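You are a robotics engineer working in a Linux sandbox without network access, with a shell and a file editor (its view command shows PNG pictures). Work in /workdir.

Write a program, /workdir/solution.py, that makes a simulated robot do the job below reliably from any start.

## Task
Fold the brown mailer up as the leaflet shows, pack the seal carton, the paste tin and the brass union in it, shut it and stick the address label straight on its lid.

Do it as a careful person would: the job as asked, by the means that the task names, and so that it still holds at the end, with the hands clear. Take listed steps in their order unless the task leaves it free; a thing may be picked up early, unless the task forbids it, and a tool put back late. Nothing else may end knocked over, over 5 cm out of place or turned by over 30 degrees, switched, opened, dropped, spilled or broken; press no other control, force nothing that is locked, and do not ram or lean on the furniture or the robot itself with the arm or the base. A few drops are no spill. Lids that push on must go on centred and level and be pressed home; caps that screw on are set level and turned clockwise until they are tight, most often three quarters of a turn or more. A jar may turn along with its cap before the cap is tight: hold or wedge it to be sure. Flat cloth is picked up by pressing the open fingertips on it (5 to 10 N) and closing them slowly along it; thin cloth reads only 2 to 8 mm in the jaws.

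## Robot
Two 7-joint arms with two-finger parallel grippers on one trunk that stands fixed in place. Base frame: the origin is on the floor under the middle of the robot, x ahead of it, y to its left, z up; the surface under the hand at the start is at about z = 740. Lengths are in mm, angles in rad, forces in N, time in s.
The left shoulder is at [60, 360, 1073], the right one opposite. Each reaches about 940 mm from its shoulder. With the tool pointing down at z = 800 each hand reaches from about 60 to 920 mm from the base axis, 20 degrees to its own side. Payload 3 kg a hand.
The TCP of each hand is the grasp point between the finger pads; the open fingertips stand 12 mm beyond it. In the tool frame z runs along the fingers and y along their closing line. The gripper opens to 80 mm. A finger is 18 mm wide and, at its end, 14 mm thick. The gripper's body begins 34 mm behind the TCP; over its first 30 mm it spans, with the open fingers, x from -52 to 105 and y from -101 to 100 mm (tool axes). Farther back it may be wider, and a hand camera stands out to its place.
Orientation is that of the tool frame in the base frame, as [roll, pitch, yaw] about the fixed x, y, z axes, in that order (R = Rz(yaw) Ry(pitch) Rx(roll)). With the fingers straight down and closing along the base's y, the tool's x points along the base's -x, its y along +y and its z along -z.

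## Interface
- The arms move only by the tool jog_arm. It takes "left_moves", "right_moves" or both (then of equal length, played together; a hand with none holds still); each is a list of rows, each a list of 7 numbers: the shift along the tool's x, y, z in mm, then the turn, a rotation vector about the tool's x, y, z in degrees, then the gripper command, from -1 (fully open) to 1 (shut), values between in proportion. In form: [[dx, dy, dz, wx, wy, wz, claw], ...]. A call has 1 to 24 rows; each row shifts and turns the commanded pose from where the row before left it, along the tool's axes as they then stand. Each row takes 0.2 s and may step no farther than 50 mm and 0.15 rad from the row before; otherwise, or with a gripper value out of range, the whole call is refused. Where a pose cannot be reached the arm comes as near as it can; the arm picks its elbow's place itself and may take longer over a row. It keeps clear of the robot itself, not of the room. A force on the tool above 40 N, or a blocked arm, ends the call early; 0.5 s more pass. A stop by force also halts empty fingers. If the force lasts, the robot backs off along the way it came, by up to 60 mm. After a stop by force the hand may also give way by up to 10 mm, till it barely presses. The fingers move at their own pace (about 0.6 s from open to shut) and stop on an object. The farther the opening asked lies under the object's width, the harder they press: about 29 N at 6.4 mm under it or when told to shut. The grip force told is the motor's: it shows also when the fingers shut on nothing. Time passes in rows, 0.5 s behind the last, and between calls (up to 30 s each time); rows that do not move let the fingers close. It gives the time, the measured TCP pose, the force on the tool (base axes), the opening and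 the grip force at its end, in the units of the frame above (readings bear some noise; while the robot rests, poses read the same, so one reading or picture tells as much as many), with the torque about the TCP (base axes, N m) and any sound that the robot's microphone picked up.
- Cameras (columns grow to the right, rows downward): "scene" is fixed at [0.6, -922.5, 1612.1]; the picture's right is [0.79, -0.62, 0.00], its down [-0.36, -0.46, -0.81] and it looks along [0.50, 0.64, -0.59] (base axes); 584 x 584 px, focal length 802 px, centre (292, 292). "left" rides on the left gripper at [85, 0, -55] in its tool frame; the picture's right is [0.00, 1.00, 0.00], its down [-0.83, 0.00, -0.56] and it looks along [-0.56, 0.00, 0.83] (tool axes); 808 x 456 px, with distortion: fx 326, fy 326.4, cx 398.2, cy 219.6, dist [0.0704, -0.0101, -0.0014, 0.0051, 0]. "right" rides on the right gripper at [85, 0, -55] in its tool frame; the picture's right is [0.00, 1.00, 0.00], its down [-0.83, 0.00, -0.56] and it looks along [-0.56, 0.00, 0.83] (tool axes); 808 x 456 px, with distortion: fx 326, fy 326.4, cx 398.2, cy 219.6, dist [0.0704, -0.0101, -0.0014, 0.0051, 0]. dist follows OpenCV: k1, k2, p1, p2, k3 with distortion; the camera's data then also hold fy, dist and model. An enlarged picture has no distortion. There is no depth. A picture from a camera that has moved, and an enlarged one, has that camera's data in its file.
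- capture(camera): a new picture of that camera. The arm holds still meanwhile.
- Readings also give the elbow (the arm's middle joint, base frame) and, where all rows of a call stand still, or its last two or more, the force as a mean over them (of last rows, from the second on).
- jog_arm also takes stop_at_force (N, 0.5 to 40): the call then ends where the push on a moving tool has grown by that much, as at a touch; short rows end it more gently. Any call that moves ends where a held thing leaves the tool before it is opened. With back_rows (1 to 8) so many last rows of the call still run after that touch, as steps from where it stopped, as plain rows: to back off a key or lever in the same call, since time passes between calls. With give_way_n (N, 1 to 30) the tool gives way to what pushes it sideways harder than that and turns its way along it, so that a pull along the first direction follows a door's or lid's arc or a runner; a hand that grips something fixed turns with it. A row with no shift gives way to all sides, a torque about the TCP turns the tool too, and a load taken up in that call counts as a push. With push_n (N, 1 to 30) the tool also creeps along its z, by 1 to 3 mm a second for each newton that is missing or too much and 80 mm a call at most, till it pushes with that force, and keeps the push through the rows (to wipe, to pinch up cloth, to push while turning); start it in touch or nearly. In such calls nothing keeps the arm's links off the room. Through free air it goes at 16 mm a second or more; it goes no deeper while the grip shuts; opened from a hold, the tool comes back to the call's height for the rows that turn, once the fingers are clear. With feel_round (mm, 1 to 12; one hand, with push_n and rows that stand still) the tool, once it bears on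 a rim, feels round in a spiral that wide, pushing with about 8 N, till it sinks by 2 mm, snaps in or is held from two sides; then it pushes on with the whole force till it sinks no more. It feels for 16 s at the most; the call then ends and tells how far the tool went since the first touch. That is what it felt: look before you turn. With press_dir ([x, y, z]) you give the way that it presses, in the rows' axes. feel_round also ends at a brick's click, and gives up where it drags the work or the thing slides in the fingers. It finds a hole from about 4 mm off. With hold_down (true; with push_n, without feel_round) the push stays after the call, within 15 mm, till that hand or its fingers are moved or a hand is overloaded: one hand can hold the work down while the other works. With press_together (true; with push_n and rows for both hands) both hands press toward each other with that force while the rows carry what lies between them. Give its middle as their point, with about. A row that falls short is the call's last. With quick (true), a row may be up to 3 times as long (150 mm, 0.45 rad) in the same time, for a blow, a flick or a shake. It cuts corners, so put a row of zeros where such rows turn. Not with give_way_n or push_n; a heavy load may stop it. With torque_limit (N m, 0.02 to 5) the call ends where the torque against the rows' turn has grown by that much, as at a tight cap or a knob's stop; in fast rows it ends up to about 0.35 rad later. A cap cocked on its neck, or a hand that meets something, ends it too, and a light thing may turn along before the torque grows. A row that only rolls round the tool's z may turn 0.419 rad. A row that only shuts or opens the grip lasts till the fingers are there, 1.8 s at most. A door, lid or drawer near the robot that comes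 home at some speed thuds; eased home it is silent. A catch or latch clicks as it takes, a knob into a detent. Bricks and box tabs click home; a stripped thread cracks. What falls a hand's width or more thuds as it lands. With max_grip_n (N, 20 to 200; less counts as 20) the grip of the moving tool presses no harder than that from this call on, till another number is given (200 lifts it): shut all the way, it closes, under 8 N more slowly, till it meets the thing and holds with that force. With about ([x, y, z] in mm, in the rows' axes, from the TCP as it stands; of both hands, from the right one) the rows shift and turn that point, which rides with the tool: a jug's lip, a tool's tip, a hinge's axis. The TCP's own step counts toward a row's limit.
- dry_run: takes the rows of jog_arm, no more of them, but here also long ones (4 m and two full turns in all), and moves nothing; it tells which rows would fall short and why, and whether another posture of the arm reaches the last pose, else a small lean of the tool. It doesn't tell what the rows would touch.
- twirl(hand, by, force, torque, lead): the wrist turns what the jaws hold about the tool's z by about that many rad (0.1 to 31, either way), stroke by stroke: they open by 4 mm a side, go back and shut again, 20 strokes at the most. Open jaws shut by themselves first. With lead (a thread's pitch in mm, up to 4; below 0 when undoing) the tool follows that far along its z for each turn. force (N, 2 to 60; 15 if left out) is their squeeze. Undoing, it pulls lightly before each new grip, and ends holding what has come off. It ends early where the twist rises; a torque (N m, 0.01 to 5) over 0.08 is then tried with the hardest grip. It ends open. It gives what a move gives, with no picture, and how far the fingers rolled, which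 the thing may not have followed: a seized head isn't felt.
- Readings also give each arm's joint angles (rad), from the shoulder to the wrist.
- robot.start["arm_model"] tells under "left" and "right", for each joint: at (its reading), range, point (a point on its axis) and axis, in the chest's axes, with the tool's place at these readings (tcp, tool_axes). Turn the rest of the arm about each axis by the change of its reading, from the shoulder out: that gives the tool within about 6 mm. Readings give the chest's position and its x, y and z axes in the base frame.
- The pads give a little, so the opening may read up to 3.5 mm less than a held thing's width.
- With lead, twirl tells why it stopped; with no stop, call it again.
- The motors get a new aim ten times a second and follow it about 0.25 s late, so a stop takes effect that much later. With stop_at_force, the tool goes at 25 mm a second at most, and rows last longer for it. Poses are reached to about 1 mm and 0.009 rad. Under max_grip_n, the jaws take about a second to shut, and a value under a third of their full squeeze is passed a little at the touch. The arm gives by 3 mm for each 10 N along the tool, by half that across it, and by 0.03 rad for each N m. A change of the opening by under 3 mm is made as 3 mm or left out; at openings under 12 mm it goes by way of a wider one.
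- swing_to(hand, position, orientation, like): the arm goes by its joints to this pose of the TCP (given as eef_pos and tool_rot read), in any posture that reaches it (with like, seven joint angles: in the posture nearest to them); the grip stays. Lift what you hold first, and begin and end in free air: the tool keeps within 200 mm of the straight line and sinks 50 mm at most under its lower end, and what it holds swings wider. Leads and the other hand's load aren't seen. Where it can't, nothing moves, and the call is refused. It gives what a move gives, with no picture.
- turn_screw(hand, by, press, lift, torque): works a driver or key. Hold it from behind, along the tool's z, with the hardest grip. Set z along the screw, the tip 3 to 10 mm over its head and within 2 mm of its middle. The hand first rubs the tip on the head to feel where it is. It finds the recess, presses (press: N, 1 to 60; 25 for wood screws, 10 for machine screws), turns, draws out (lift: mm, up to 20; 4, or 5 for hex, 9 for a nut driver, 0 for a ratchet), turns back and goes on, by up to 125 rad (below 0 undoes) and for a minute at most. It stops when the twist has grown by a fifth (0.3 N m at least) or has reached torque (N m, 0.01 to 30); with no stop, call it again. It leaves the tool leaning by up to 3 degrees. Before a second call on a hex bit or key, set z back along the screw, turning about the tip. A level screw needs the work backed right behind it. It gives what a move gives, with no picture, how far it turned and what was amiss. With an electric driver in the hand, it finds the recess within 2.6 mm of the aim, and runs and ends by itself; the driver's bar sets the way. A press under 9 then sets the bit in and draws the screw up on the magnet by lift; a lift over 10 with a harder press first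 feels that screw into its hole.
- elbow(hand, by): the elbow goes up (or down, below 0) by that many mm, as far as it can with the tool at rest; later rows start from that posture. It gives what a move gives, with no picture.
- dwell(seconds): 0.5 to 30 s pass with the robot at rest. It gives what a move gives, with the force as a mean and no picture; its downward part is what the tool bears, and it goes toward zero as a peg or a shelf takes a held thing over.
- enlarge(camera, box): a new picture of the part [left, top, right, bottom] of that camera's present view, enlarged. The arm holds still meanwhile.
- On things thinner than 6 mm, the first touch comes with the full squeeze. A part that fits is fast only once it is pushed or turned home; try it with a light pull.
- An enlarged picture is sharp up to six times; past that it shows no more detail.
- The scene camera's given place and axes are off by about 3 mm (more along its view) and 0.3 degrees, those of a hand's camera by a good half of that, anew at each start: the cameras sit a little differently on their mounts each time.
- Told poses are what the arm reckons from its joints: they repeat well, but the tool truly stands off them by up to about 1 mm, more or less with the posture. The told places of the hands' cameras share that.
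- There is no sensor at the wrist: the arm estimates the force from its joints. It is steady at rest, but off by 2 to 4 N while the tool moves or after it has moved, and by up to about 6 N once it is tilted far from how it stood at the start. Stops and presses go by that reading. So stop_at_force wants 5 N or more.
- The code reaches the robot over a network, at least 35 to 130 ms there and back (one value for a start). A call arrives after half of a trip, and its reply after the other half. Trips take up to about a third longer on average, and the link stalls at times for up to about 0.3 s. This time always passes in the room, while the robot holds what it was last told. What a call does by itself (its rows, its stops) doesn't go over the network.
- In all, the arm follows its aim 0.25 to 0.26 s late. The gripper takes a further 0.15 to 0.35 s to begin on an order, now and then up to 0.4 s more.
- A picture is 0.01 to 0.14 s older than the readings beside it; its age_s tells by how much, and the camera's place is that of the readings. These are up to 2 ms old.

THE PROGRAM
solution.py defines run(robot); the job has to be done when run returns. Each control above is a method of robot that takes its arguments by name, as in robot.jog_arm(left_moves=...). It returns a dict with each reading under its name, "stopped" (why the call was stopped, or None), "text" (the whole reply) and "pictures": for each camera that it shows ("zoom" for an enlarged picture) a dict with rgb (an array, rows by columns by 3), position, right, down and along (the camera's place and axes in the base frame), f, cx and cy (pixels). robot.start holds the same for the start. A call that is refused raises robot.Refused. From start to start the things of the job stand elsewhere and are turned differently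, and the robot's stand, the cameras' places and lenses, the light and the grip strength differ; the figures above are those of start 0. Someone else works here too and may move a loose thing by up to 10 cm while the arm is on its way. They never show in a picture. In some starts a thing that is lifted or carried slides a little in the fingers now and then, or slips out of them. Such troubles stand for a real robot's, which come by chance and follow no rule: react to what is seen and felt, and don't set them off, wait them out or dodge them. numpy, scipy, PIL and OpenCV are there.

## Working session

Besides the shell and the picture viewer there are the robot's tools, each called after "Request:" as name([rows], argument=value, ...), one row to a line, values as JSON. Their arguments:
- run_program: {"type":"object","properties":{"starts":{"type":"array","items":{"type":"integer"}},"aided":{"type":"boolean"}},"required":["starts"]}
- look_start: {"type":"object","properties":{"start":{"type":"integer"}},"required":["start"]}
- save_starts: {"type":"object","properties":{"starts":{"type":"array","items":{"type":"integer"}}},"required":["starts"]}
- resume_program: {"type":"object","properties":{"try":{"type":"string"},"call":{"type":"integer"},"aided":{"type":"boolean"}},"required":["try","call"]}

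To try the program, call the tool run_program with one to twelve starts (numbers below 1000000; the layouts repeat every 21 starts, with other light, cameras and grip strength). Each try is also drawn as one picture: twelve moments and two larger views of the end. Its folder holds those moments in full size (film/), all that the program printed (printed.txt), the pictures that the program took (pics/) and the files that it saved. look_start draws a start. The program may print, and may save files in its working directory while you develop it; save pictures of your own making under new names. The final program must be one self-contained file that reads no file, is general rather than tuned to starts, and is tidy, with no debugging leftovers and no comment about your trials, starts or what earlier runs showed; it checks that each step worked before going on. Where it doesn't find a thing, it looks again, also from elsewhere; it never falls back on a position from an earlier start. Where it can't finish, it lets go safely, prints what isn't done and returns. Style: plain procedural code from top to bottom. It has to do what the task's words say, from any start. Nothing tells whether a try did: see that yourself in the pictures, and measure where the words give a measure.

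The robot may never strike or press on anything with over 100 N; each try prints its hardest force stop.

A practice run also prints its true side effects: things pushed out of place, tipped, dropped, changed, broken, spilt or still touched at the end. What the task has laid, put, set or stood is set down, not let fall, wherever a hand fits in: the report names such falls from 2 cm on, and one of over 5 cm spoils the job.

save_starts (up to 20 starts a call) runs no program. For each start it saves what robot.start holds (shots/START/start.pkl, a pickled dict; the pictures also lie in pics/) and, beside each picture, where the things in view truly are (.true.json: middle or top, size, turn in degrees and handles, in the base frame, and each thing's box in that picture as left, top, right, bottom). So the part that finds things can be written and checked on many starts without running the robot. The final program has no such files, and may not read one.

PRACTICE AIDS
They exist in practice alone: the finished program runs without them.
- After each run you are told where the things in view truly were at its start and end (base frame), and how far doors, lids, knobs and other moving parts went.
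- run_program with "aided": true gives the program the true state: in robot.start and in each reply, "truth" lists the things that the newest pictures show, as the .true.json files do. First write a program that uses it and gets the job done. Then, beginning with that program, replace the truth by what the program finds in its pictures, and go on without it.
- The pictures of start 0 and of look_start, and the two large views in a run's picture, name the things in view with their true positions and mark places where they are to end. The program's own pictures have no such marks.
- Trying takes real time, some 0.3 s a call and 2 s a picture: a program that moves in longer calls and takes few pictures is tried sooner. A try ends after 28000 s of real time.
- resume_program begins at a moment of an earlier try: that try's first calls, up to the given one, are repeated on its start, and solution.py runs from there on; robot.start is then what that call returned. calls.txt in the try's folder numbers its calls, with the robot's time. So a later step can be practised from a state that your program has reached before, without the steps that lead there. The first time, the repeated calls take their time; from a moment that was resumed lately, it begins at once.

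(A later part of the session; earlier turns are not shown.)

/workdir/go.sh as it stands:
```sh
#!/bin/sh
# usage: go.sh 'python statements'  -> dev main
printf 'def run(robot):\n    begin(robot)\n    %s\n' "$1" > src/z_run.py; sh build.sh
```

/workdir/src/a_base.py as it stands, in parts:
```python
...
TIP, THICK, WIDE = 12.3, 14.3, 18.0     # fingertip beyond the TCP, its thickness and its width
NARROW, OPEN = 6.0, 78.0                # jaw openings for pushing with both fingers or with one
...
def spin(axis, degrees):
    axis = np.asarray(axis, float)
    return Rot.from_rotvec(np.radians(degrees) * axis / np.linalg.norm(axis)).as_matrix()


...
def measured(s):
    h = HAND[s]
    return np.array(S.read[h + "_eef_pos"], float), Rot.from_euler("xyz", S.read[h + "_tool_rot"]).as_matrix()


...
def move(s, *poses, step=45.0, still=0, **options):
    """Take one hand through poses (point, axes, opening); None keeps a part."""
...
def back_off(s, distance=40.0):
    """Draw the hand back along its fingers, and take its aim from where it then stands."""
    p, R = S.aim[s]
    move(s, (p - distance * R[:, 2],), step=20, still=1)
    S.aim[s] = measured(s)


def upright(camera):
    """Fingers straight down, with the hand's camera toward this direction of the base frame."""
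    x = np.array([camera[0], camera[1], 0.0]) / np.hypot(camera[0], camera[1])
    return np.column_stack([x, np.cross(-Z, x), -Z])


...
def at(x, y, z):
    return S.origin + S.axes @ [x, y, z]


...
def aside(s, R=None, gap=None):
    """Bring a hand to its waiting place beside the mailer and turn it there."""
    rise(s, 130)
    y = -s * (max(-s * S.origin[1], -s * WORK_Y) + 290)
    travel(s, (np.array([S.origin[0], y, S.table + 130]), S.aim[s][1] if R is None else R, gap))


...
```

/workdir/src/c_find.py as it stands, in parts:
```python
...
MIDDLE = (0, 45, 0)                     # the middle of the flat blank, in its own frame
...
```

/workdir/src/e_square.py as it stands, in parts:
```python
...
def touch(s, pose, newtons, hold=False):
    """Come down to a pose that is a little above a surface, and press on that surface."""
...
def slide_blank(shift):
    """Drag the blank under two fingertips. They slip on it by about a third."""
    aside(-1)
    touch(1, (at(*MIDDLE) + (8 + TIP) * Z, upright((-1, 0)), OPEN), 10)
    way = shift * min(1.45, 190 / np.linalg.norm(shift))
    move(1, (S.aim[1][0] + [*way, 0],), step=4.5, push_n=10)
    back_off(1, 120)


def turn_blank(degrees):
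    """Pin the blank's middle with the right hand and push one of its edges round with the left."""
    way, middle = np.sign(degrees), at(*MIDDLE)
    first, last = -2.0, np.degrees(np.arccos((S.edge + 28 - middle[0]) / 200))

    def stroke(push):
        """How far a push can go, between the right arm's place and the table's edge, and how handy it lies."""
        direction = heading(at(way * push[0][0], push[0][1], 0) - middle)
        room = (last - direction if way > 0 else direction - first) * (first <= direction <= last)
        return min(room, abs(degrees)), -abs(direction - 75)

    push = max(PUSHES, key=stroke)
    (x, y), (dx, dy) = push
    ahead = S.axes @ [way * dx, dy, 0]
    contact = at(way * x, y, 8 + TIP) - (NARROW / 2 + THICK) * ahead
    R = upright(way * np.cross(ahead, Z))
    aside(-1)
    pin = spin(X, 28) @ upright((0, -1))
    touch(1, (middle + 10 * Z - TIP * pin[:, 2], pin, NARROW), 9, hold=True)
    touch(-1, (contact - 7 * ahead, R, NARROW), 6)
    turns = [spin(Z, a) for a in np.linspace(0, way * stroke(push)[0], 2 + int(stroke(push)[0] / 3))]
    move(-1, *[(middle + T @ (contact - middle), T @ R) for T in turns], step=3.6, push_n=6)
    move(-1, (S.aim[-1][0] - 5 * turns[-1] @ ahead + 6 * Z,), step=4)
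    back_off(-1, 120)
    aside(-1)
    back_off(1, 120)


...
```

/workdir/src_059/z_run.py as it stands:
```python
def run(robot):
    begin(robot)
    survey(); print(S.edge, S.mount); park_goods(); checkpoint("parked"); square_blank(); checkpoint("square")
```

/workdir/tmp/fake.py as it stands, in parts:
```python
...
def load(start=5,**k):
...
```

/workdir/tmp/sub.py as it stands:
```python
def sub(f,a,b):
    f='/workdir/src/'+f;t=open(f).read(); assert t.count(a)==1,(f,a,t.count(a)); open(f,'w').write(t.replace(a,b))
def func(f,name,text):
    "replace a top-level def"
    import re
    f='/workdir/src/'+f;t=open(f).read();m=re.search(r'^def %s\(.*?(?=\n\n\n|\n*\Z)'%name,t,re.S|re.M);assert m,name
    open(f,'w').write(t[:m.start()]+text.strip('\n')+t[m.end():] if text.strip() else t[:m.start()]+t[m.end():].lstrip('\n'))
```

Request:
resume_program(try="060_start15", call=244, aided=true)

```text
start 15: the program ran to its end; ended at 619 s after 191 calls; force stops 6, the hardest at 67 N; side effects: none; picture: runs/061_start15/film.png
truly, at the start (base frame, mm): brown mailer middle [652.0, -99.0, 741.0], turned -1.0 degrees; seal carton middle [858.0, 158.0, 748.0], turned 73.0 degrees; brown mailer inside top [652.0, -95.0, 743.0], turned -1.0 degrees; paste tin middle [510.0, 237.0, 748.0], turned 138.0 degrees; brass union middle [712.0, 218.0, 748.0], turned 166.0 degrees; address label middle [592.0, -377.0, 815.0], turned -62.0 degrees; label feeder middle [632.0, -355.0, 777.0], turned -62.0 degrees; brown mailer front wall middle [650.0, -181.0, 741.0], turned to 0.0 degrees (shut 90.0, open 0.0); brown mailer left front ear middle [537.0, -177.0, 741.0], turned to -0.0 degrees (shut 90.0, open 0.0); brown mailer tuck flap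 middle [658.0, 142.0, 741.0], turned to -0.0 degrees (shut 90.0, open 0.0); brown mailer left outer wall middle [529.0, -96.0, 741.0], turned to -0.0 degrees (shut 90.0, open 0.0); brown mailer left lid wing middle [553.0, 68.0, 741.0], turned to 0.0 degrees (shut 90.0, open 0.0); brown mailer left wall top middle [497.0, -95.0, 741.0], turned to 0.0 degrees (shut 90.0, open 0.0); brown mailer lid middle [656.0, 64.0, 741.0], turned to -0.0 degrees (shut 90.0, open 0.0); brown mailer right front ear middle [763.0, -183.0, 741.0], turned to -0.0 degrees (shut 90.0, open 0.0); brown mailer left inner wall middle [465.0, -94.0, 741.0], turned to 0.0 degrees (shut 90.0, open 0.0)
truly, at the end (base frame, mm): brown mailer middle [557.0, 107.0, 741.0], turned -11.0 degrees; seal carton middle [724.0, 484.0, 748.0], turned 74.0 degrees; brown mailer inside top [557.0, 111.0, 743.0], turned -11.0 degrees; paste tin middle [724.0, 365.0, 749.0], turned 138.0 degrees; brass union middle [829.0, 365.0, 748.0], turned 166.0 degrees; address label middle [592.0, -377.0, 815.0], turned -62.0 degrees; brown mailer front wall middle [542.0, 26.0, 742.0], turned to 0.0 degrees (shut 90.0, open 0.0); brown mailer back wall middle [572.0, 188.0, 741.0], turned to -0.0 degrees (shut 90.0, open 0.0); brown mailer right outer wall middle [677.0, 84.0, 742.0], turned to 0.0 degrees (shut 90.0, open 0.0); brown mailer right front ear middle [653.0, 6.0, 742.0], turned to 0.0 degrees (shut 90.0, open 0.0); brown mailer right back ear middle [683.0, 166.0, 742.0], turned to 0.1 degrees (shut 90.0, open 0.0); brown mailer tuck flap middle [601.0, 343.0, 742.0], turned to -0.0 degrees (shut 90.0, open 0.0); brown mailer right wall top middle [709.0, 78.0, 742.0], turned to -0.0 degrees (shut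 90.0, open 0.0); brown mailer left outer wall middle [436.0, 129.0, 742.0], turned to 0.0 degrees (shut 90.0, open 0.0); brown mailer left front ear middle [430.0, 48.0, 742.0], turned to 0.0 degrees (shut 90.0, open 0.0); brown mailer left back ear middle [460.0, 207.0, 742.0], turned to 0.0 degrees (shut 90.0, open 0.0)
truly, parts that move: brown mailer front wall turns from 90 (shut) to 0 (open) degrees: 0 at the start, 0 to 0 on the way, 0 at the end; brown mailer left front ear turns from 90 (shut) to 0 (open) degrees: -0 at the start, -0 to -0 on the way, 0 at the end; brown mailer tuck flap turns from 90 (shut) to 0 (open) degrees: -0 at the start, -0 to -0 on the way, -0 at the end; brown mailer left outer wall turns from 90 (shut) to 0 (open) degrees: -0 at the start, -0 to -0 on the way, 0 at the end; brown mailer left lid wing turns from 90 (shut) to 0 (open) degrees: 0 at the start, 0 to 0 on the way, 0 at the end; brown mailer left wall top turns from 90 (shut) to 0 (open) degrees: 0 at the start, 0 to 0 on the way, -0 at the end; brown mailer lid turns from 90 (shut) to 0 (open) degrees: -0 at the start, -0 to 0.5 on the way, 0.4 at the end; brown mailer right front ear turns from 90 (shut) to 0 (open) degrees: -0 at the start, -0 to -0 on the way, 0 at the end
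   !! stopped in row 3 (left hand): the force on the tool passed its limit at 55 N (th
table -30 z0 752.5 [] turned 0.0
hover -30 z0 752.5 [2.  1.1 1.4] turned -27.0
hover 30 z0 752.9 [2.1 1.8 1.6] turned 27.0
lean -30 z0 755.7 [-0.2  0.2 -0.1] turned -26.0
lean 30 z0 755.9 [-0.1 -0.1  0. ] turned 26.0
hover lean -30 z0 755.6 [1.8 1.5 1.5] turned -27.0
hover lean 30 z0 755.9 [1.6 2.2 2.2] turned 28.0
hover -40 z0 752.5 [1.7 1.4 1.5] turned -36.0
hover 40 z0 752.5 [2.2 1.4 1.4] turned 36.0
```

```bash
cd /workdir
cd tmp; python3 - <<'E'
from sub import *
sub('e_square.py','''    touch(1, (at(*MIDDLE) + (8 + TIP) * Z, upright((-1, 0)), OPEN), 10)
''','''    R = spin(Y, -14) @ upright((-1, 0))
    touch(1, (at(*MIDDLE) + 9 * Z - TIP * R[:, 2], R, OPEN), 10)
''')
sub('e_square.py','step=4.5, push_n=10','step=6, push_n=10')
sub('e_square.py','''    contact = at(way * x, y, 8 + TIP) - (NARROW / 2 + THICK) * ahead
    R = upright(way * np.cross(ahead, Z))
    aside(-1)
    pin = spin(X, 28) @ upright((0, -1))
''','''    R = spin(np.cross(Z, ahead), 12) @ upright(way * np.cross(ahead, Z))
    contact = at(way * x, y, 10) - (NARROW / 2 + THICK) * ahead - TIP * R[:, 2]
    aside(-1)
    pin = spin(X, 24) @ upright((0, -1))
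''')
sub('e_square.py','''    touch(-1, (contact - 7 * ahead, R, NARROW), 6)
''','''    touch(-1, (contact - 8 * ahead, R, NARROW), 6)
    contact[2] = measured(-1)[0][2] + 0.4
    back_off(-1, 6)
    move(-1, (contact - 8 * ahead, R), step=1.5)
''')
sub('e_square.py','''    turns = [spin(Z, a) for a in np.linspace(0, way * stroke(push)[0], 2 + int(stroke(push)[0] / 3))]
''','''    turns = [spin(Z, way * a) for a in np.linspace(0, stroke(push)[0] + 2, 2 + int(stroke(push)[0] / 4))]
''')
sub('e_square.py','step=3.6, push_n=6)','step=8)')
sub('e_square.py','''pushes one of''','') if 0 else None
E
cd ..; ./go.sh 'survey(); park_goods(); checkpoint("parked"); fold_walls(); fold_sides()'
```

```text
(no output)
```

Request:
run_program(starts=[15], aided=true)

```text
start 15: the program crashed; ended at 435 s after 275 calls; force stops 0; side effects: none; picture: runs/062_start15/film.png
truly, at the start (base frame, mm): brown mailer middle [652.0, -99.0, 741.0], turned -1.0 degrees; seal carton middle [858.0, 158.0, 748.0], turned 73.0 degrees; brown mailer inside top [652.0, -95.0, 743.0], turned -1.0 degrees; paste tin middle [510.0, 237.0, 748.0], turned 138.0 degrees; brass union middle [712.0, 218.0, 748.0], turned 166.0 degrees; address label middle [592.0, -377.0, 815.0], turned -62.0 degrees; label feeder middle [632.0, -355.0, 777.0], turned -62.0 degrees; brown mailer front wall middle [650.0, -181.0, 741.0], turned to 0.0 degrees (shut 90.0, open 0.0); brown mailer left front ear middle [537.0, -177.0, 741.0], turned to -0.0 degrees (shut 90.0, open 0.0); brown mailer tuck flap middle [658.0, 142.0, 741.0], turned to -0.0 degrees (shut 90.0, open 0.0); brown mailer left outer wall middle [529.0, -96.0, 741.0], turned to -0.0 degrees (shut 90.0, open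 0.0); brown mailer left lid wing middle [553.0, 68.0, 741.0], turned to 0.0 degrees (shut 90.0, open 0.0); brown mailer left wall top middle [497.0, -95.0, 741.0], turned to 0.0 degrees (shut 90.0, open 0.0); brown mailer lid middle [656.0, 64.0, 741.0], turned to -0.0 degrees (shut 90.0, open 0.0); brown mailer right front ear middle [763.0, -183.0, 741.0], turned to -0.0 degrees (shut 90.0, open 0.0); brown mailer left inner wall middle [465.0, -94.0, 741.0], turned to 0.0 degrees (shut 90.0, open 0.0)
truly, at the end (base frame, mm): brown mailer middle [534.0, 146.0, 741.0], turned -88.0 degrees; brown mailer inside top [538.0, 146.0, 743.0], turned -88.0 degrees; paste tin middle [724.0, 365.0, 749.0], turned 138.0 degrees; brass union middle [828.0, 364.0, 748.0], turned 166.0 degrees; address label middle [592.0, -377.0, 815.0], turned -62.0 degrees; brown mailer right lid wing middle [605.0, 44.0, 851.0], turned to 0.0 degrees (shut 90.0, open 0.0); brown mailer right front ear middle [473.0, 30.0, 767.0], turned to 0.0 degrees (shut 90.0, open 0.0); brown mailer right inner wall middle [539.0, -41.0, 742.0], turned to 0.1 degrees (shut 90.0, open 0.0); brown mailer right wall top middle [538.0, -9.0, 742.0], turned to -0.1 degrees (shut 90.0, open 0.0); brown mailer right outer wall middle [537.0, 23.0, 742.0], turned to 0.3 degrees (shut 90.0, open 0.0); brown mailer right back ear middle [599.0, 35.0, 768.0], turned to -12.6 degrees (shut 90.0, open 0.0); brown mailer left inner wall middle [528.0, 332.0, 742.0], turned to -0.0 degrees (shut 90.0, open 0.0); brown mailer left wall top middle [529.0, 300.0, 742.0], turned to -0.1 degrees (shut 90.0, open 0.0); brown mailer left lid wing middle [599.0, 251.0, 851.0], turned to 1.2 degrees (shut 90.0, open 0.0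); brown mailer lid middle [602.0, 148.0, 850.0], turned to 0.5 degrees (shut 90.0, open 0.0); brown mailer left back ear middle [593.0, 260.0, 768.0], turned to -12.6 degrees (shut 90.0, open 0.0)
truly, parts that move: brown mailer front wall turns from 90 (shut) to 0 (open) degrees: 0 at the start, 0 to 116.9 on the way, 67.1 at the end; brown mailer left front ear turns from 90 (shut) to 0 (open) degrees: -0 at the start, -0 to -0 on the way, 0 at the end; brown mailer tuck flap turns from 90 (shut) to 0 (open) degrees: -0 at the start, -0 to 3 on the way, 1.1 at the end; brown mailer left outer wall turns from 90 (shut) to 0 (open) degrees: -0 at the start, -0 to 2.5 on the way, 0.1 at the end; brown mailer left lid wing turns from 90 (shut) to 0 (open) degrees: 0 at the start, 0 to 1.2 on the way, 1.2 at the end; brown mailer left wall top turns from 90 (shut) to 0 (open) degrees: 0 at the start, -0.1 to 0 on the way, -0.1 at the end; brown mailer lid turns from 90 (shut) to 0 (open) degrees: -0 at the start, -0.4 to 9.9 on the way, 0.5 at the end; brown mailer right front ear turns from 90 (shut) to 0 (open) degrees: -0 at the start, -0 to -0 on the way, 0 at the end
.   1.8  2.5 -0.6 -3.7]
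  !! right t=427  err [ -0.1  17.2 -35.1] ['an: row 2 (row 2: joint 6, 7 at its end (1 is at the shoulder); short by 9.0 mm and 0.017 rad)'] [-0.2  0.8  1.   1.8  2.5 -0.6 -3.7]
  !! right t=430  err [-61.  112.4  15.3] ['an: row 1 (row 1: joint 6, 7 at its end (1 is at the shoulder); short by 11.0 mm and 0.017 rad)'] [-0.3  0.8  1.1  1.8  2.5 -0.6 -3.7]
  !! right t=434  err [ -85.2   21.5 -103.2] ['an: row 1 (row 1: joint 6, 7 at its end (1 is at the shoulder); short by 33.0 mm and 0.122 rad)'] [-0.3  0.8  1.1  1.8  2.5 -0.6 -3.6]
Traceback (most recent call last):
  File "solution.py", line 1292, in run
    survey(); park_goods(); checkpoint("parked"); fold_walls(); fold_sides()
                                                                ~~~~~~~~~~^^
  File "solution.py", line 1212, in fold_sides
    fold(lambda: fold_ears(s), {HAND[s] + ear: (94, 70) for ear in (" front ear", " back ear")},
    ~~~~^^^^^^^^^^^^^^^^^^^^^^^^^^^^^^^^^^^^^^^^^^^^^^^^^^^^^^^^^^^^^^^^^^^^^^^^^^^^^^^^^^^^^^^^
  File "solution.py", line 1197, in fold
    inspect({**{name: S.folds.get(name, 0) for name in others}, **{name: folds[name][0] for name in folds}})
    ~~~~~~~^^^^^^^^^^^^^^^^^^^^^^^^^^^^^^^^^^^^^^^^^^^^^^^^^^^^^^^^^^^^^^^^^^^^^^^^^^^^^^^^^^^^^^^^^^^^^^^^^
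  File "solution.py", line 526, in inspect
    if not any(find_mailer([look_from_side(s, height) for s in sides], expected) for height in (250, 340)):
           ~~~^^^^^^^^^^^^^^^^^^^^^^^^^^^^^^^^^^^^^^^^^^^^^^^^^^^^^^^^^^^^^^^^^^^^^^^^^^^^^^^^^^^^^^^^^^^^
  File "solution.py", line 526, in <genexpr>
    if not any(find_mailer([look_from_side(s, height) for s in sides], expected) for height in (250, 340)):
                            ~~~~~~~~~~~~~~^^^^^^^^^^^
  File "solution.py", line 520, in look_from_side
    travel(s, (at(0, 25, height) + [0, -s * 200, 0], upright((0, -s)), OPEN))
    ~~~~~~^^^^^^^^^^^^^^^^^^^^^^^^^^^^^^^^^^^^^^^^^^^^^^^^^^^^^^^^^^^^^^^^^^^
  File "solution.py", line 154, in travel
    return move(s, *way)
  File "solution.py", line 96, in move
    raise Stopped(reply["stopped"] or "the %s hand did not reach its pose" % HAND[s])
<run_path>.Stopped: the right hand did not reach its pose
```

```bash
cd /workdir; cut -c1-215 runs/062_start15/printed.txt | head -28; awk '$1>355 && $1<400 {print $1, $0}' runs/062_start15/joints.txt | sed 's/\] \[/|/g' | cut -d'|' -f1,2 | cut -c1-100 | awk 'NR%2==0'
```

```text
  blank t=16 [654. -98.  -1.] err [ 1.7  0.9 -0. ] 0.97
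  label t=16 [ 592. -378.   31.] err [-0.  -1.1  3. ] 0.93
  grip t=31 paste tin 49 47.7
  grip t=49 seal carton 60 58.5
  seal carton t=60 [725. 405.  48.] err [  1.5 -79.4 -25.3] 0.46
  grip t=66 brass union 20 18.5
== parked: call 56 t=75 v9
  blank t=85 [652. -99.  -2.] err [ 0.3  0.3 -0.6] 0.96
  blank t=116 [584.  33.  -2.] err [ 1.3  0.4 -0.3] 0.96
  blank t=145 [535. 118. 357.] err [1.  1.4 0.1] 0.97
  blank t=194 [498. 128. 276.] err [ 1.1 -0.6  0.1] 0.97
  blank t=218 [501. 143. 276.] err [ 0.7 -0.4  0.1] 0.97
  blank t=259 [501. 145. 269.] err [ 0.8  0.1 -0.1] 0.97
  bite t=284 2.9
  mailer t=327 [502. 143. -91.] err [-0.1 -0.3  0.2] 0.97 lid=2/0 f=73/67 b=21/24
== front: call 210 t=328 v23
  mailer t=388 [497. 145. -89.] err [ 0.5 -0.7 -0.2] 0.91 f=73/67 lid=6/2 tuck flap=-2/1 b=85/87
== back: call 241 t=390 v25
  bite t=401 2.9
  !! right t=405  err [-30.3  -2.7   0.8] ['an: row 8 (row 8: joint 6, 7 at its end (1 is at the shoulder); short by 7.0 mm and 0.017 rad)'] [ 0.2  1.1  0.8  1.4  2.5 -0.6 -3.6]
  !! right t=410  err [ -2.3   2.6 -11.3] ['an: row 3 (row 3: joint 6, 7 at its end (1 is at the shoulder); short by 11.0 mm and 0.017 rad)'] [ 0.1  1.   0.9  1.6  2.5 -0.6 -3.6]
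  !! right t=412  err [ -1.7  -0.4 -21.9] ['an: row 1 (row 1: joint 6, 7 at its end (1 is at the shoulder); short by 22.0 mm and 0.017 rad)'] [ 0.1  0.9  0.9  1.6  2.6 -0.6 -3.6]
  !! right t=418  err [ -1.2  12.6 -27.7] ['an: row 2 (row 2: joint 6, 7 at its end (1 is at the shoulder); short by 11.0 mm and 0.017 rad)'] [ 0.1  0.8  0.9  1.7  2.6 -0.6 -3.6]
  !! right t=421  err [-70.  148.3   1.4] ['an: row 2 (row 2: joint 6, 7 at its end (1 is at the shoulder); short by 33.0 mm and 0.017 rad)'] [-0.1  0.8  1.   1.8  2.5 -0.6 -3.7]
  !! right t=427  err [ -0.1  17.2 -35.1] ['an: row 2 (row 2: joint 6, 7 at its end (1 is at the shoulder); short by 9.0 mm and 0.017 rad)'] [-0.2  0.8  1.   1.8  2.5 -0.6 -3.7]
  !! right t=430  err [-61.  112.4  15.3] ['an: row 1 (row 1: joint 6, 7 at its end (1 is at the shoulder); short by 11.0 mm and 0.017 rad)'] [-0.3  0.8  1.1  1.8  2.5 -0.6 -3.7]
  !! right t=434  err [ -85.2   21.5 -103.2] ['an: row 1 (row 1: joint 6, 7 at its end (1 is at the shoulder); short by 33.0 mm and 0.122 rad)'] [-0.3  0.8  1.1  1.8  2.5 -0.6 -3.6]
Traceback (most recent call last):
366.3 366.3 [-0.1  0.6  0.5  2.1 -0.3  0.7 -1. | 0.3  0.6  0.3  2.2  0.7  0.2 -1.7
373.8 373.8 [-0.2  0.6  0.6  1.6 -0.3  1.2 -1.1| 0.3  0.6  0.3  2.2  0.7  0.2 -1.7
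377.1 377.1 [-0.5  0.2  0.5  2.  -0.1  1.2 -1.5| 0.3  0.6  0.3  2.2  0.7  0.2 -1.7
379.5 379.5 [-0.6  0.2  0.4  2.4 -0.1  0.7 -1.6| 0.3  0.6  0.3  2.2  0.7  0.2 -1.7
382.5 382.5 [-0.6  0.2  0.4  2.4 -0.1  0.7 -1.6| 0.3  0.2  0.3  2.4  0.6  0.4 -1.6
385.0 385.0 [-0.6  0.2  0.4  2.4 -0.1  0.7 -1.6| 0.4  0.1  0.1  2.1 -0.   0.9 -1. 
387.5 387.5 [-0.5 -0.1  0.5  2.4  0.1  0.8 -1.6| 0.4  0.1  0.1  2.1 -0.   0.9 -1. 
390.3 390.3 [-0.5 -0.1  0.5  2.4  0.1  0.8 -1.6| 0.4  0.1  0.1  2.1 -0.   0.9 -1. 
392.6 392.6 [-0.6  0.1  0.4  2.6 -0.1  0.5 -1.7| 0.4  0.1  0.1  2.1 -0.   0.9 -1. 
395.2 395.2 [-0.6  0.1  0.4  2.6 -0.1  0.5 -1.7| 0.1  0.2  0.4  2.5  1.5  0.2 -2.6
398.8 398.8 [-0.6  0.1  0.4  2.6 -0.1  0.5 -1.7| 0.9  0.7  0.1  1.9  2.3 -0.1 -3. 
```

```bash
cd /workdir
cat tmp/arm.py | head -70; cat tmp/fake.py; ls runs/*/joints.txt
```

```text
import sys;sys.path.insert(0,'/workdir/dev')
from lib0 import *
DH=[(0,333,0),(0,0,-90),(0,316,90),(82.5,0,90),(-82.5,384,-90),(0,0,90),(88,0,90)]
LO=np.array([-2.862,-1.728,-2.862,-3.037,-2.862,0.0175,-2.862]);HI=np.array([2.862,1.728,2.862,-0.105,2.862,3.717,2.862])
MI=np.diag([1.,-1,1])
def frames(q):
    T=np.eye(4);T[:3,3]=[60,-360,740];out=[]
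    for (a,d,al),t in zip(DH,q):
        ca,sa,c,s=np.cos(np.radians(al)),np.sin(np.radians(al)),np.cos(t),np.sin(t)
        T=T@np.array([[c,-s,0,a],[s*ca,c*ca,-sa,-sa*d],[s*sa,c*sa,ca,ca*d],[0,0,0,1]]);out.append(T)
    E=np.eye(4);E[:3,:3]=Rz(135);E[2,3]=207
    return out+[T@E]
def std(j): return np.array([j[0],j[1],j[2],-j[3],j[4],np.pi-j[5],j[6]+np.pi/4])
Q0=std([0.1,0.1,0.07,2.1,0,0.9,0.15])
def ik(h,p,R,q=None,pull=0.05):
    if h=='left': p=MI@p;R=MI@R@MI
    if q is None:
        q=Q0.copy();az=np.arctan2(p[1]+360,p[0]-60);q[0]=az
        yw=(np.arctan2(R[1,0],R[0,0])-np.pi-az+2.1)%(2*np.pi)-2.1;q[6]=np.pi/4-yw
    q=q.copy()
    for i in range(120):
        F=frames(q);T=F[-1];e=np.r_[(p-T[:3,3])/300,Rot.from_matrix(R@T[:3,:3].T).as_rotvec()]
        J=np.array([np.r_[np.cross(f[:3,2],T[:3,3]-f[:3,3])/300,f[:3,2]] for f in F[:7]]).T
        Ji=J.T@np.linalg.inv(J@J.T+1e-3*np.eye(6));d=Ji@e+(np.eye(7)-np.linalg.pinv(J)@J)@((Q0-q)*[1,1,1,1,1,1,0]*pull*(i<100))
        q=np.clip(q+d*min(1,0.3/max(1e-9,abs(d).max())),LO,HI)
        if i>30 and abs(d).max()<1e-3: break
    return q,np.linalg.norm(e[:3])*300+np.linalg.norm(e[3:])*57
SP={2:[(0,0,-100,60),(0,0,-60,55),(80,60,0,55),(80,20,0,55)],3:[(0,0,20,55),(0,0,60,55),(-80,95,0,60),(-80,60,0,55)],
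4:[(0,55,0,60),(0,75,0,56),(0,0,-220,60),(0,50,-180,52),(10,80,-140,25),(10,85,-110,25),(10,90,-80,25),(10,95,-50,25),(-10,80,-140,25),(-10,85,-110,25),(-10,90,-80,25),(-10,95,-50,25)],
5:[(0,0,0,52),(44,0,0,48),(80,35,0,48),(88,-10,0,48)],6:[(0,0,70,46),(20,40,80,25),(40,20,80,25),(40,60,85,22),(60,40,85,22)]}
def spheres(h,q):
    F=frames(q);S_=np.array([np.r_[(F[k]@[*s[:3],1])[:3],s[3]] for k,v in SP.items() for s in v])
    if h=='left': S_[:,1]*=-1
    return S_
def boxes(op):
    o=op/2
    return [((-20,-102,-105),(20,102,-34)),((-53,-16,-80),(-32,16,-44)),((80,-14,-80),(108,14,-50)),((25,-6,-95),(85,6,-72)),
            ((-9,o,-6),(9,o+14.3,12.3)),((-9,-o-14.3,-6),(9,-o,12.3)),((-10,o+7,-34),(10,o+25,-6)),((-10,-o-25,-34),(10,-o-7,-6))]
def hpts(p,R,op,step=8,which=None):
    P=[]
    for i,(a,b) in enumerate(boxes(op)):
        if which is not None and i not in which: continue
        g=np.stack(np.meshgrid(*[np.linspace(x,y,int((y-x)/step)+2) for x,y in zip(a,b)]),-1).reshape(-1,3)
        P.append(g[((g==a)|(g==b)).any(1)])
    return np.vstack(P)@R.T+p
def hdist(X,p,R,op,which=None):
    L=(X-p)@R;d=np.full(len(X),1e9)
    for i,(a,b) in enumerate(boxes(op)):
        if which is not None and i not in which: continue
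        e=np.maximum(np.array(a)-L,L-np.array(b));d=np.minimum(d,np.linalg.norm(np.maximum(e,0),axis=1)+np.minimum(e.max(1),0))
    return d
def clear(L,Rr,qs=None):
    (ql,el),(qr,er)=ik('left',*L[:2],qs and qs[0]),ik('right',*Rr[:2],qs and qs[1])
    a,b=spheres('left',ql),spheres('right',qr)
    ll=(np.linalg.norm(a[:,None,:3]-b[None,:,:3],axis=2)-a[:,None,3]-b[None,:,3]).min()
    hl=min((hdist(a[:,:3],*Rr)-a[:,3]).min(),(hdist(b[:,:3],*L)-b[:,3]).min())
    hh=hdist(hpts(*L),*Rr).min()
    low=min((a[:,2]-a[:,3]).min(),(b[:,2]-b[:,3]).min(),hpts(*L,which=(0,1,2))[:,2].min(),hpts(*Rr,which=(0,1,2))[:,2].min())-740
    lim=min(np.minimum(q-LO,HI-q).min() for q in(ql,qr))
    return dict(link=round(ll),handlink=round(hl),hand=round(hh),low=round(low),err=round(max(el,er),1),lim=round(lim,2))
if __name__=='__main__':
    d=pickle.load(open('/workdir/shots/5/start.pkl','rb'))
    for h in('left','right'):
        q=std(d[h+'_joint angles']);T=frames(q)[-1];print(T[:3,3],d[h+'_eef_pos'],np.round(T[:3,:3].ravel(),2),frames(q)[3][:3,3],d[h+'_elbow'])
    print('019 block',clear((np.array([418.7,137.4,892.]),toolR([0,1,0]),80),(np.array([561.6,62.6,793]),toolR([1,0,0],15),50)))
    print('96 spacing',clear((np.array([600,48,850.]),toolR([0,1,0]),80),(np.array([600,-48,850.]),toolR([0,-1,0]),50)))
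"offline kinematic robot: integrates rows, tracks IK, logs worst clearances between report() tags"
import sys,pickle,numpy as np
sys.path.insert(0,'/workdir/tmp')
import arm
from arm import frames,Q0,LO,HI,MI,spheres,hpts,hdist,std
from scipy.spatial.transform import Rotation as Rot
def ik(h,p,R,q,n=6):
    if h=='left': p=MI@p;R=MI@R@MI
    q=q.copy()
    for i in range(n):
        F=frames(q);T=F[-1];e=np.r_[(p-T[:3,3])/300,Rot.from_matrix(R@T[:3,:3].T).as_rotvec()]
        Fa=np.array(F[:7]);J=np.r_[(np.cross(Fa[:,:3,2],T[:3,3]-Fa[:,:3,3])/300).T,Fa[:,:3,2].T]
        Ji=J.T@np.linalg.inv(J@J.T+1e-3*np.eye(6));d=Ji@e+(np.eye(7)-np.linalg.pinv(J)@J)@((Q0-q)*[1,1,1,1,1,1,0]*0.08*(i<n-2))
        q=np.clip(q+d*min(1,0.3/max(1e-9,abs(d).max())),LO,HI)
    T=frames(q)[-1]
    return q,np.linalg.norm(p-T[:3,3])+Rot.from_matrix(R@T[:3,:3].T).magnitude()*57
class Fake:
    class Refused(Exception): pass
    def __init__(s,start=5,obst=None):
        d=pickle.load(open(f'/workdir/shots/{start}/start.pkl','rb'));s.start=d;s.obst=obst
        s.P={h:[np.array(d[h+'_eef_pos'],float),Rot.from_euler('xyz',d[h+'_tool_rot']).as_matrix(),80.] for h in('left','right')}
        s.q={h:std(d[h+'_joint angles']) for h in s.P};s.t=0;s.reset();s.calls=0;s.c={}
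        for h in s.P: s.cache(h)
    def cache(s,h): s.c[h]=(spheres(h,s.q[h]),hpts(*s.P[h],step=20),hpts(*s.P[h],step=40,which=(0,1,2)))
    def reset(s): s.w=dict(link=999,hlink=999,hand=999,low=999,lim=9,err=0,obst=999,q2=9)
    def reply(s):
        r=dict(stopped=None,text='',time=s.t);s.calls+=1
        for h,(p,R,o) in s.P.items():
            q=s.q[h];r.update({h+'_eef_pos':p.copy(),h+'_tool_rot':Rot.from_matrix(R).as_euler('xyz'),h+'_opening':max(o,3),h+'_wrist_force':[0,0,0],h+'_grasp_force':37 if o<1 else 0,h+'_joint angles':[q[0],q[1],q[2],-q[3],q[4],np.pi-q[5],q[6]-np.pi/4]})
        return r
    def check(s,h,err):
        s.cache(h);(a,pa,_),(b,pb,_)=s.c['left'],s.c['right'];w=s.w;L,R=s.P['left'],s.P['right']
        w['link']=min(w['link'],(np.linalg.norm(a[:,None,:3]-b[None,:,:3],axis=2)-a[:,None,3]-b[None,:,3]).min())
        w['hlink']=min(w['hlink'],(hdist(a[:,:3],*R)-a[:,3]).min(),(hdist(b[:,:3],*L)-b[:,3]).min())
        if np.linalg.norm(L[0]-R[0])<300: w['hand']=min(w['hand'],hdist(pa,*R).min())
        sp,pp,pts=s.c[h];pts=pts[pts[:,0]>425];sp2=sp[sp[:,0]+sp[:,3]>425]
        w['low']=min([w['low']]+list(pts[:,2]-740)+list(sp2[:,2]-sp2[:,3]-740))
        w['lim']=min(w['lim'],np.minimum(s.q[h]-LO,HI-s.q[h]).min());w['err']=max(w['err'],err);w['q2']=min(w['q2'],s.q[h][1])
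        if s.obst is not None:
            X=s.obst() if callable(s.obst) else s.obst
            w['obst']=min(w['obst'],hdist(X,*s.P[h],which=(0,1,2,3)).min(),(np.linalg.norm(X[:,None]-sp[None,:,:3],axis=2)-sp[None,:,3]).min())
    def jog_arm(s,left_moves=None,right_moves=None,**k):
        for h,rows in(('left',left_moves),('right',right_moves)):
            for r in rows or []:
                assert np.linalg.norm(r[:3])<=50 and np.radians(np.linalg.norm(r[3:6]))<=.15
                P=s.P[h];P[0]=P[0]+P[1]@r[:3];P[1]=P[1]@Rot.from_rotvec(np.radians(r[3:6])).as_matrix();P[2]=40*(1-r[6])
                if any(r[:6]): s.q[h],e=ik(h,P[0],P[1],s.q[h]);s.check(h,e)
                s.t+=.2
        s.t+=.6;return s.reply()
    def dwell(s,seconds): s.t+=seconds;return s.reply()
    def capture(s,camera): return s.reply()
def load(start=5,**k):
    import glob
    g={};src=''.join(open(f).read() for f in sorted(glob.glob('/workdir/src/[a-x]_*.py')));exec(src,g);rb=Fake(start,**k);S=g['S'];S.robot=rb;g['note'](rb.start)
    for s in(1,-1): S.aim[s]=g['measured'](s);S.gap[s]=80
    def report(tag,*a,**k):
        w=rb.w;bad=[n for n,l in(('link',-10),('hlink',14),('hand',6),('low',5),('lim',.1),('obst',4),('q2',.08)) if w[n]<l]+['err']*int(w['err']>2)
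        if bad or g.get('ALL'): print('%-16s'%tag,{n:round(float(v),2 if n in('lim','q2') else None) for n,v in w.items() if v<900},bad)
        rb.reset()
    g['report']=report;g['debug_stop']=lambda *a:None
    return g,rb

import cv2
def rot(ax,d): return Rot.from_rotvec(np.radians(d)*np.array(ax,float)).as_matrix()
def rectp(x0,x1,y0,y1): return [(x0,y0),(x1,y0),(x1,y1),(x0,y1)]
def samp(poly,st=7):
    P=np.array(poly,float);out=[]
    for a,b in zip(P,np.roll(P,-1,0)): out+=list(np.linspace(a,b,int(np.linalg.norm(b-a)/st)+2))
    lo,hi=P.min(0),P.max(0)
    out+=[(x,y) for x in np.arange(lo[0],hi[0],18) for y in np.arange(lo[1],hi[1],18) if cv2.pointPolygonTest(P.astype(np.float32),(float(x),float(y)),False)>0]
    return np.c_[np.array(out),np.full(len(out),1.5)]
def mailer(f=0,b=0,lid=0,tuck=0,fe=(0,0),be=(0,0),wing=(0,0),side=((0,0,0),(0,0,0))):
    "points in the mailer frame; pairs are (left,right)"
    def T(P,piv,ax,d): return (P-piv)@rot(ax,d).T+piv
    B=lambda P:T(P,np.array([0,53.5,1.5]),(1,0,0),b);L=lambda P:B(T(P,np.array([0,111.8,1.5]),(1,0,0),lid));F=lambda P:T(P,np.array([0,-53.5,1.5]),(1,0,0),-f)
    out=[samp(rectp(-93.3,93.3,-53.5,53.5)),F(samp(rectp(-90,90,-112.5,-53.5))),B(samp(rectp(-90,90,53.5,111.8))),L(samp(rectp(-82,82,111.8,215.2))),
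         L(T(samp([(-77,215),(77,215),(77,252),(63,266.5),(-63,266.5),(-77,252)]),np.array([0,215.2,1.5]),(1,0,0),tuck))]
    for i,m in enumerate((np.array([-1,1,1]),np.ones(3))):
        H=lambda P,x,d:T(P,np.array([x,0,1.5]),(0,-1,0),d)
        ear=samp([(90,109.5),(114,108),(139.5,94),(139.5,60),(136,56.5),(90,56.5)]);o,t,n=side[i]
        out+=[m*B(H(ear,90,be[i])),m*F(H(ear*[1,-1,1],90,fe[i])),m*L(H(samp([(82,208.5),(131,191),(131,157),(115,135),(105,124),(95,117),(82,114)]),82,wing[i])),
              m*H(samp(rectp(93.3,151.2,-55,55)),93.3,o),m*H(H(H(samp(rectp(158.1,217,-50,50)),158.1,n),151.2,t),93.3,o)]
    return np.vstack(out)
runs/037_start5/joints.txt
runs/038_start5/joints.txt
runs/039_start5/joints.txt
runs/040_start5/joints.txt
runs/041_start5/joints.txt
runs/042_start5/joints.txt
runs/043_start5/joints.txt
runs/044_start5/joints.txt
runs/045_start5/joints.txt
runs/046_start5/joints.txt
runs/047_start5/joints.txt
runs/048_start5/joints.txt
runs/049_start5/joints.txt
runs/050_start5/joints.txt
runs/051_start5/joints.txt
runs/052_start5/joints.txt
runs/053_start5/joints.txt
runs/054_start5/joints.txt
runs/055_start21/joints.txt
runs/055_start22/joints.txt
runs/055_start23/joints.txt
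runs/055_start27/joints.txt
runs/055_start28/joints.txt
runs/055_start30/joints.txt
runs/055_start33/joints.txt
runs/055_start34/joints.txt
runs/055_start36/joints.txt
runs/055_start37/joints.txt
runs/055_start38/joints.txt
runs/055_start41/joints.txt
runs/057_start0/joints.txt
runs/058_start0/joints.txt
runs/059_start0/joints.txt
runs/059_start12/joints.txt
runs/059_start15/joints.txt
runs/060_start15/joints.txt
runs/061_start15/joints.txt
runs/062_start15/joints.txt
```

```bash
cd /workdir; cat > tmp/jt.py <<'E'
import sys,re,numpy as np
np.set_printoptions(precision=1,suppress=True,linewidth=200)
for r in sys.argv[1:]:
    A=np.array([[float(x) for x in re.sub(r'[\[\]]',' ',l).split()] for l in open(f'/workdir/runs/{r}/joints.txt')])
    for h,q in (('L',A[:,1:8]),('R',A[:,8:15])):
        bad=(q[:,5]<0.05)|(abs(q[:,4])>1.7)|(q[:,6]<-3.2)|(q[:,6]>1.7)|(abs(q[:,2])>1.6)
        seg=np.split(np.where(bad)[0],np.where(np.diff(np.where(bad)[0])>1)[0]+1)
        print(r,h,q.min(0),q.max(0),['%.0f-%.0f'%(A[s[0],0],A[s[-1],0]) for s in seg if len(s)])
E
python3 tmp/jt.py 037_start5 040_start5 041_start5 044_start5 048_start5 054_start5 062_start15; python3 - <<'E'
import pickle
d=pickle.load(open('/workdir/shots/5/start.pkl','rb'))
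for h in ('left','right'): print([ (j['range']) for j in d['arm_model'][h]['joints']] if 'joints' in d['arm_model'][h] else d['arm_model'][h].keys())
E
awk '$1>100 && $1<135' runs/037_start5/joints.txt | cut -c1-90
```

```text
037_start5 L [-1.2 -0.3 -0.1  1.  -0.4 -0.4 -3.3] [0.4 1.2 1.  2.6 1.2 1.3 0.6] ['106-134', '238-265']
037_start5 R [-0.8  0.1 -0.8  1.7 -1.7 -0.5 -2. ] [1.5 0.9 1.3 2.7 0.9 1.  1.3] ['183-188', '318-320', '340-340']
040_start5 L [-0.   0.4  0.3  2.4  1.   0.3 -2.2] [-0.   0.4  0.3  2.4  1.   0.3 -2.2] []
040_start5 R [ 0.7  0.7 -0.1  1.7 -0.2  0.7  0.7] [0.9 0.8 0.1 1.7 0.  0.9 0.9] []
041_start5 L [-0.3  0.1 -0.5  2.2  0.1  0.3 -2.3] [0.8 0.5 0.4 2.5 1.  0.9 0.3] []
041_start5 R [-0.5  0.1 -0.7  0.9 -0.2  0.  -1.6] [1.2 1.  0.8 2.4 1.3 1.3 0.9] ['340-340']
044_start5 L [ 0.2  0.1 -1.1  2.  -0.3 -0.6 -1.9] [1.5 0.7 0.  2.6 2.  0.9 0.1] ['623-657', '673-675']
044_start5 R [-0.5  0.3 -0.7  1.8 -0.3  0.1 -1.5] [1.4 0.7 0.8 2.5 0.7 0.5 1. ] []
048_start5 L [ 0.2  0.6 -0.5  1.5  0.6  1.3 -0.6] [ 0.4  0.9 -0.4  1.9  0.8  1.5 -0.4] []
048_start5 R [ 0.2  0.6 -0.9  1.7 -0.6 -0.2 -0.9] [1.5 0.8 0.6 2.1 0.1 0.6 0. ] ['692-692']
054_start5 L [-0.   0.5 -0.6  1.8  0.6  1.  -2.3] [ 0.3  0.7 -0.1  2.   0.9  1.5 -0.6] []
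054_start5 R [ 0.1  0.3 -1.1  1.4 -0.7 -0.1 -1.3] [1.9 1.1 0.3 2.3 0.3 1.  0.7] ['750-765']
062_start15 L [-0.8 -0.4  0.   1.  -0.8  0.2 -3.5] [0.2 1.2 0.6 2.6 0.1 1.3 0.3] ['266-267', '299-323']
062_start15 R [-0.3 -0.2 -0.5  1.4 -1.7 -0.6 -3.7] [1.7 1.1 1.1 2.6 2.6 1.1 1.4] ['398-434']
dict_keys(['at', 'range', 'point', 'axis', 'slides', 'tcp', 'tool_axes'])
dict_keys(['at', 'range', 'point', 'axis', 'slides', 'tcp', 'tool_axes'])
100.8 [-0.5  0.8  0.7  2.1 -0.4  0.6 -2.8] [ 1.3  0.5 -0.3  2.2 -1.5  0.5  0.9]
102.8 [-0.7  0.6  0.9  2.1 -0.3  0.8 -2.8] [ 1.3  0.5 -0.3  2.2 -1.5  0.5  0.9]
103.6 [-0.7  0.6  0.9  2.1 -0.2  0.9 -2.8] [ 1.3  0.5 -0.3  2.2 -1.5  0.5  0.9]
106.0 [-1.2  0.3  1.   2.4 -0.1  0.8 -3.3] [ 1.3  0.5 -0.3  2.2 -1.5  0.5  0.9]
107.6 [-1.2  0.3  1.   2.4 -0.1  0.8 -3.3] [ 1.5  0.7 -0.3  2.2 -1.7  1.   1.3]
111.2 [-1.2  0.3  1.   2.4 -0.1  0.8 -3.3] [ 0.3  0.8  0.5  1.7 -0.1  1.  -0.8]
116.8 [-1.2  0.3  1.   2.4 -0.1  0.8 -3.3] [ 0.3  0.8  0.5  1.7 -0.1  1.  -0.8]
119.2 [-1.2  0.3  1.   2.4 -0.1  0.8 -3.3] [ 0.9  0.5 -0.   2.2 -0.9  0.3  0.2]
121.0 [-1.2  0.3  1.   2.4 -0.1  0.8 -3.3] [ 0.9  0.5 -0.   2.2 -0.9  0.3  0.2]
122.8 [-1.2  0.3  1.   2.4 -0.1  0.8 -3.3] [ 0.9  0.3  0.1  2.3 -0.7  0.5  0. ]
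123.6 [-1.2  0.3  1.   2.4 -0.1  0.8 -3.3] [ 0.9  0.3  0.1  2.3 -0.7  0.5  0.1]
126.1 [-1.2  0.3  1.   2.4 -0.1  0.8 -3.3] [ 0.5  0.1 -0.2  2.6 -0.9  0.1 -0.3]
128.1 [-1.2  0.3  1.   2.4 -0.1  0.8 -3.3] [-0.1  0.2  0.7  2.5  0.5  0.3 -1.4]
130.1 [-1.2  0.3  1.   2.4 -0.1  0.8 -3.3] [ 0.1  0.6  0.5  2.4  0.3  0.1 -1.4]
131.1 [-1.2  0.3  1.   2.4 -0.1  0.8 -3.3] [ 0.1  0.6  0.5  2.3  0.3  0.1 -1.4]
132.1 [-1.2  0.3  1.   2.4 -0.1  0.8 -3.3] [ 0.1  0.6  0.5  2.3  0.3  0.1 -1.4]
133.9 [-1.2  0.3  1.   2.4 -0.1  0.8 -3.3] [ 0.1  0.6  0.5  2.3  0.3  0.1 -1.4]
```

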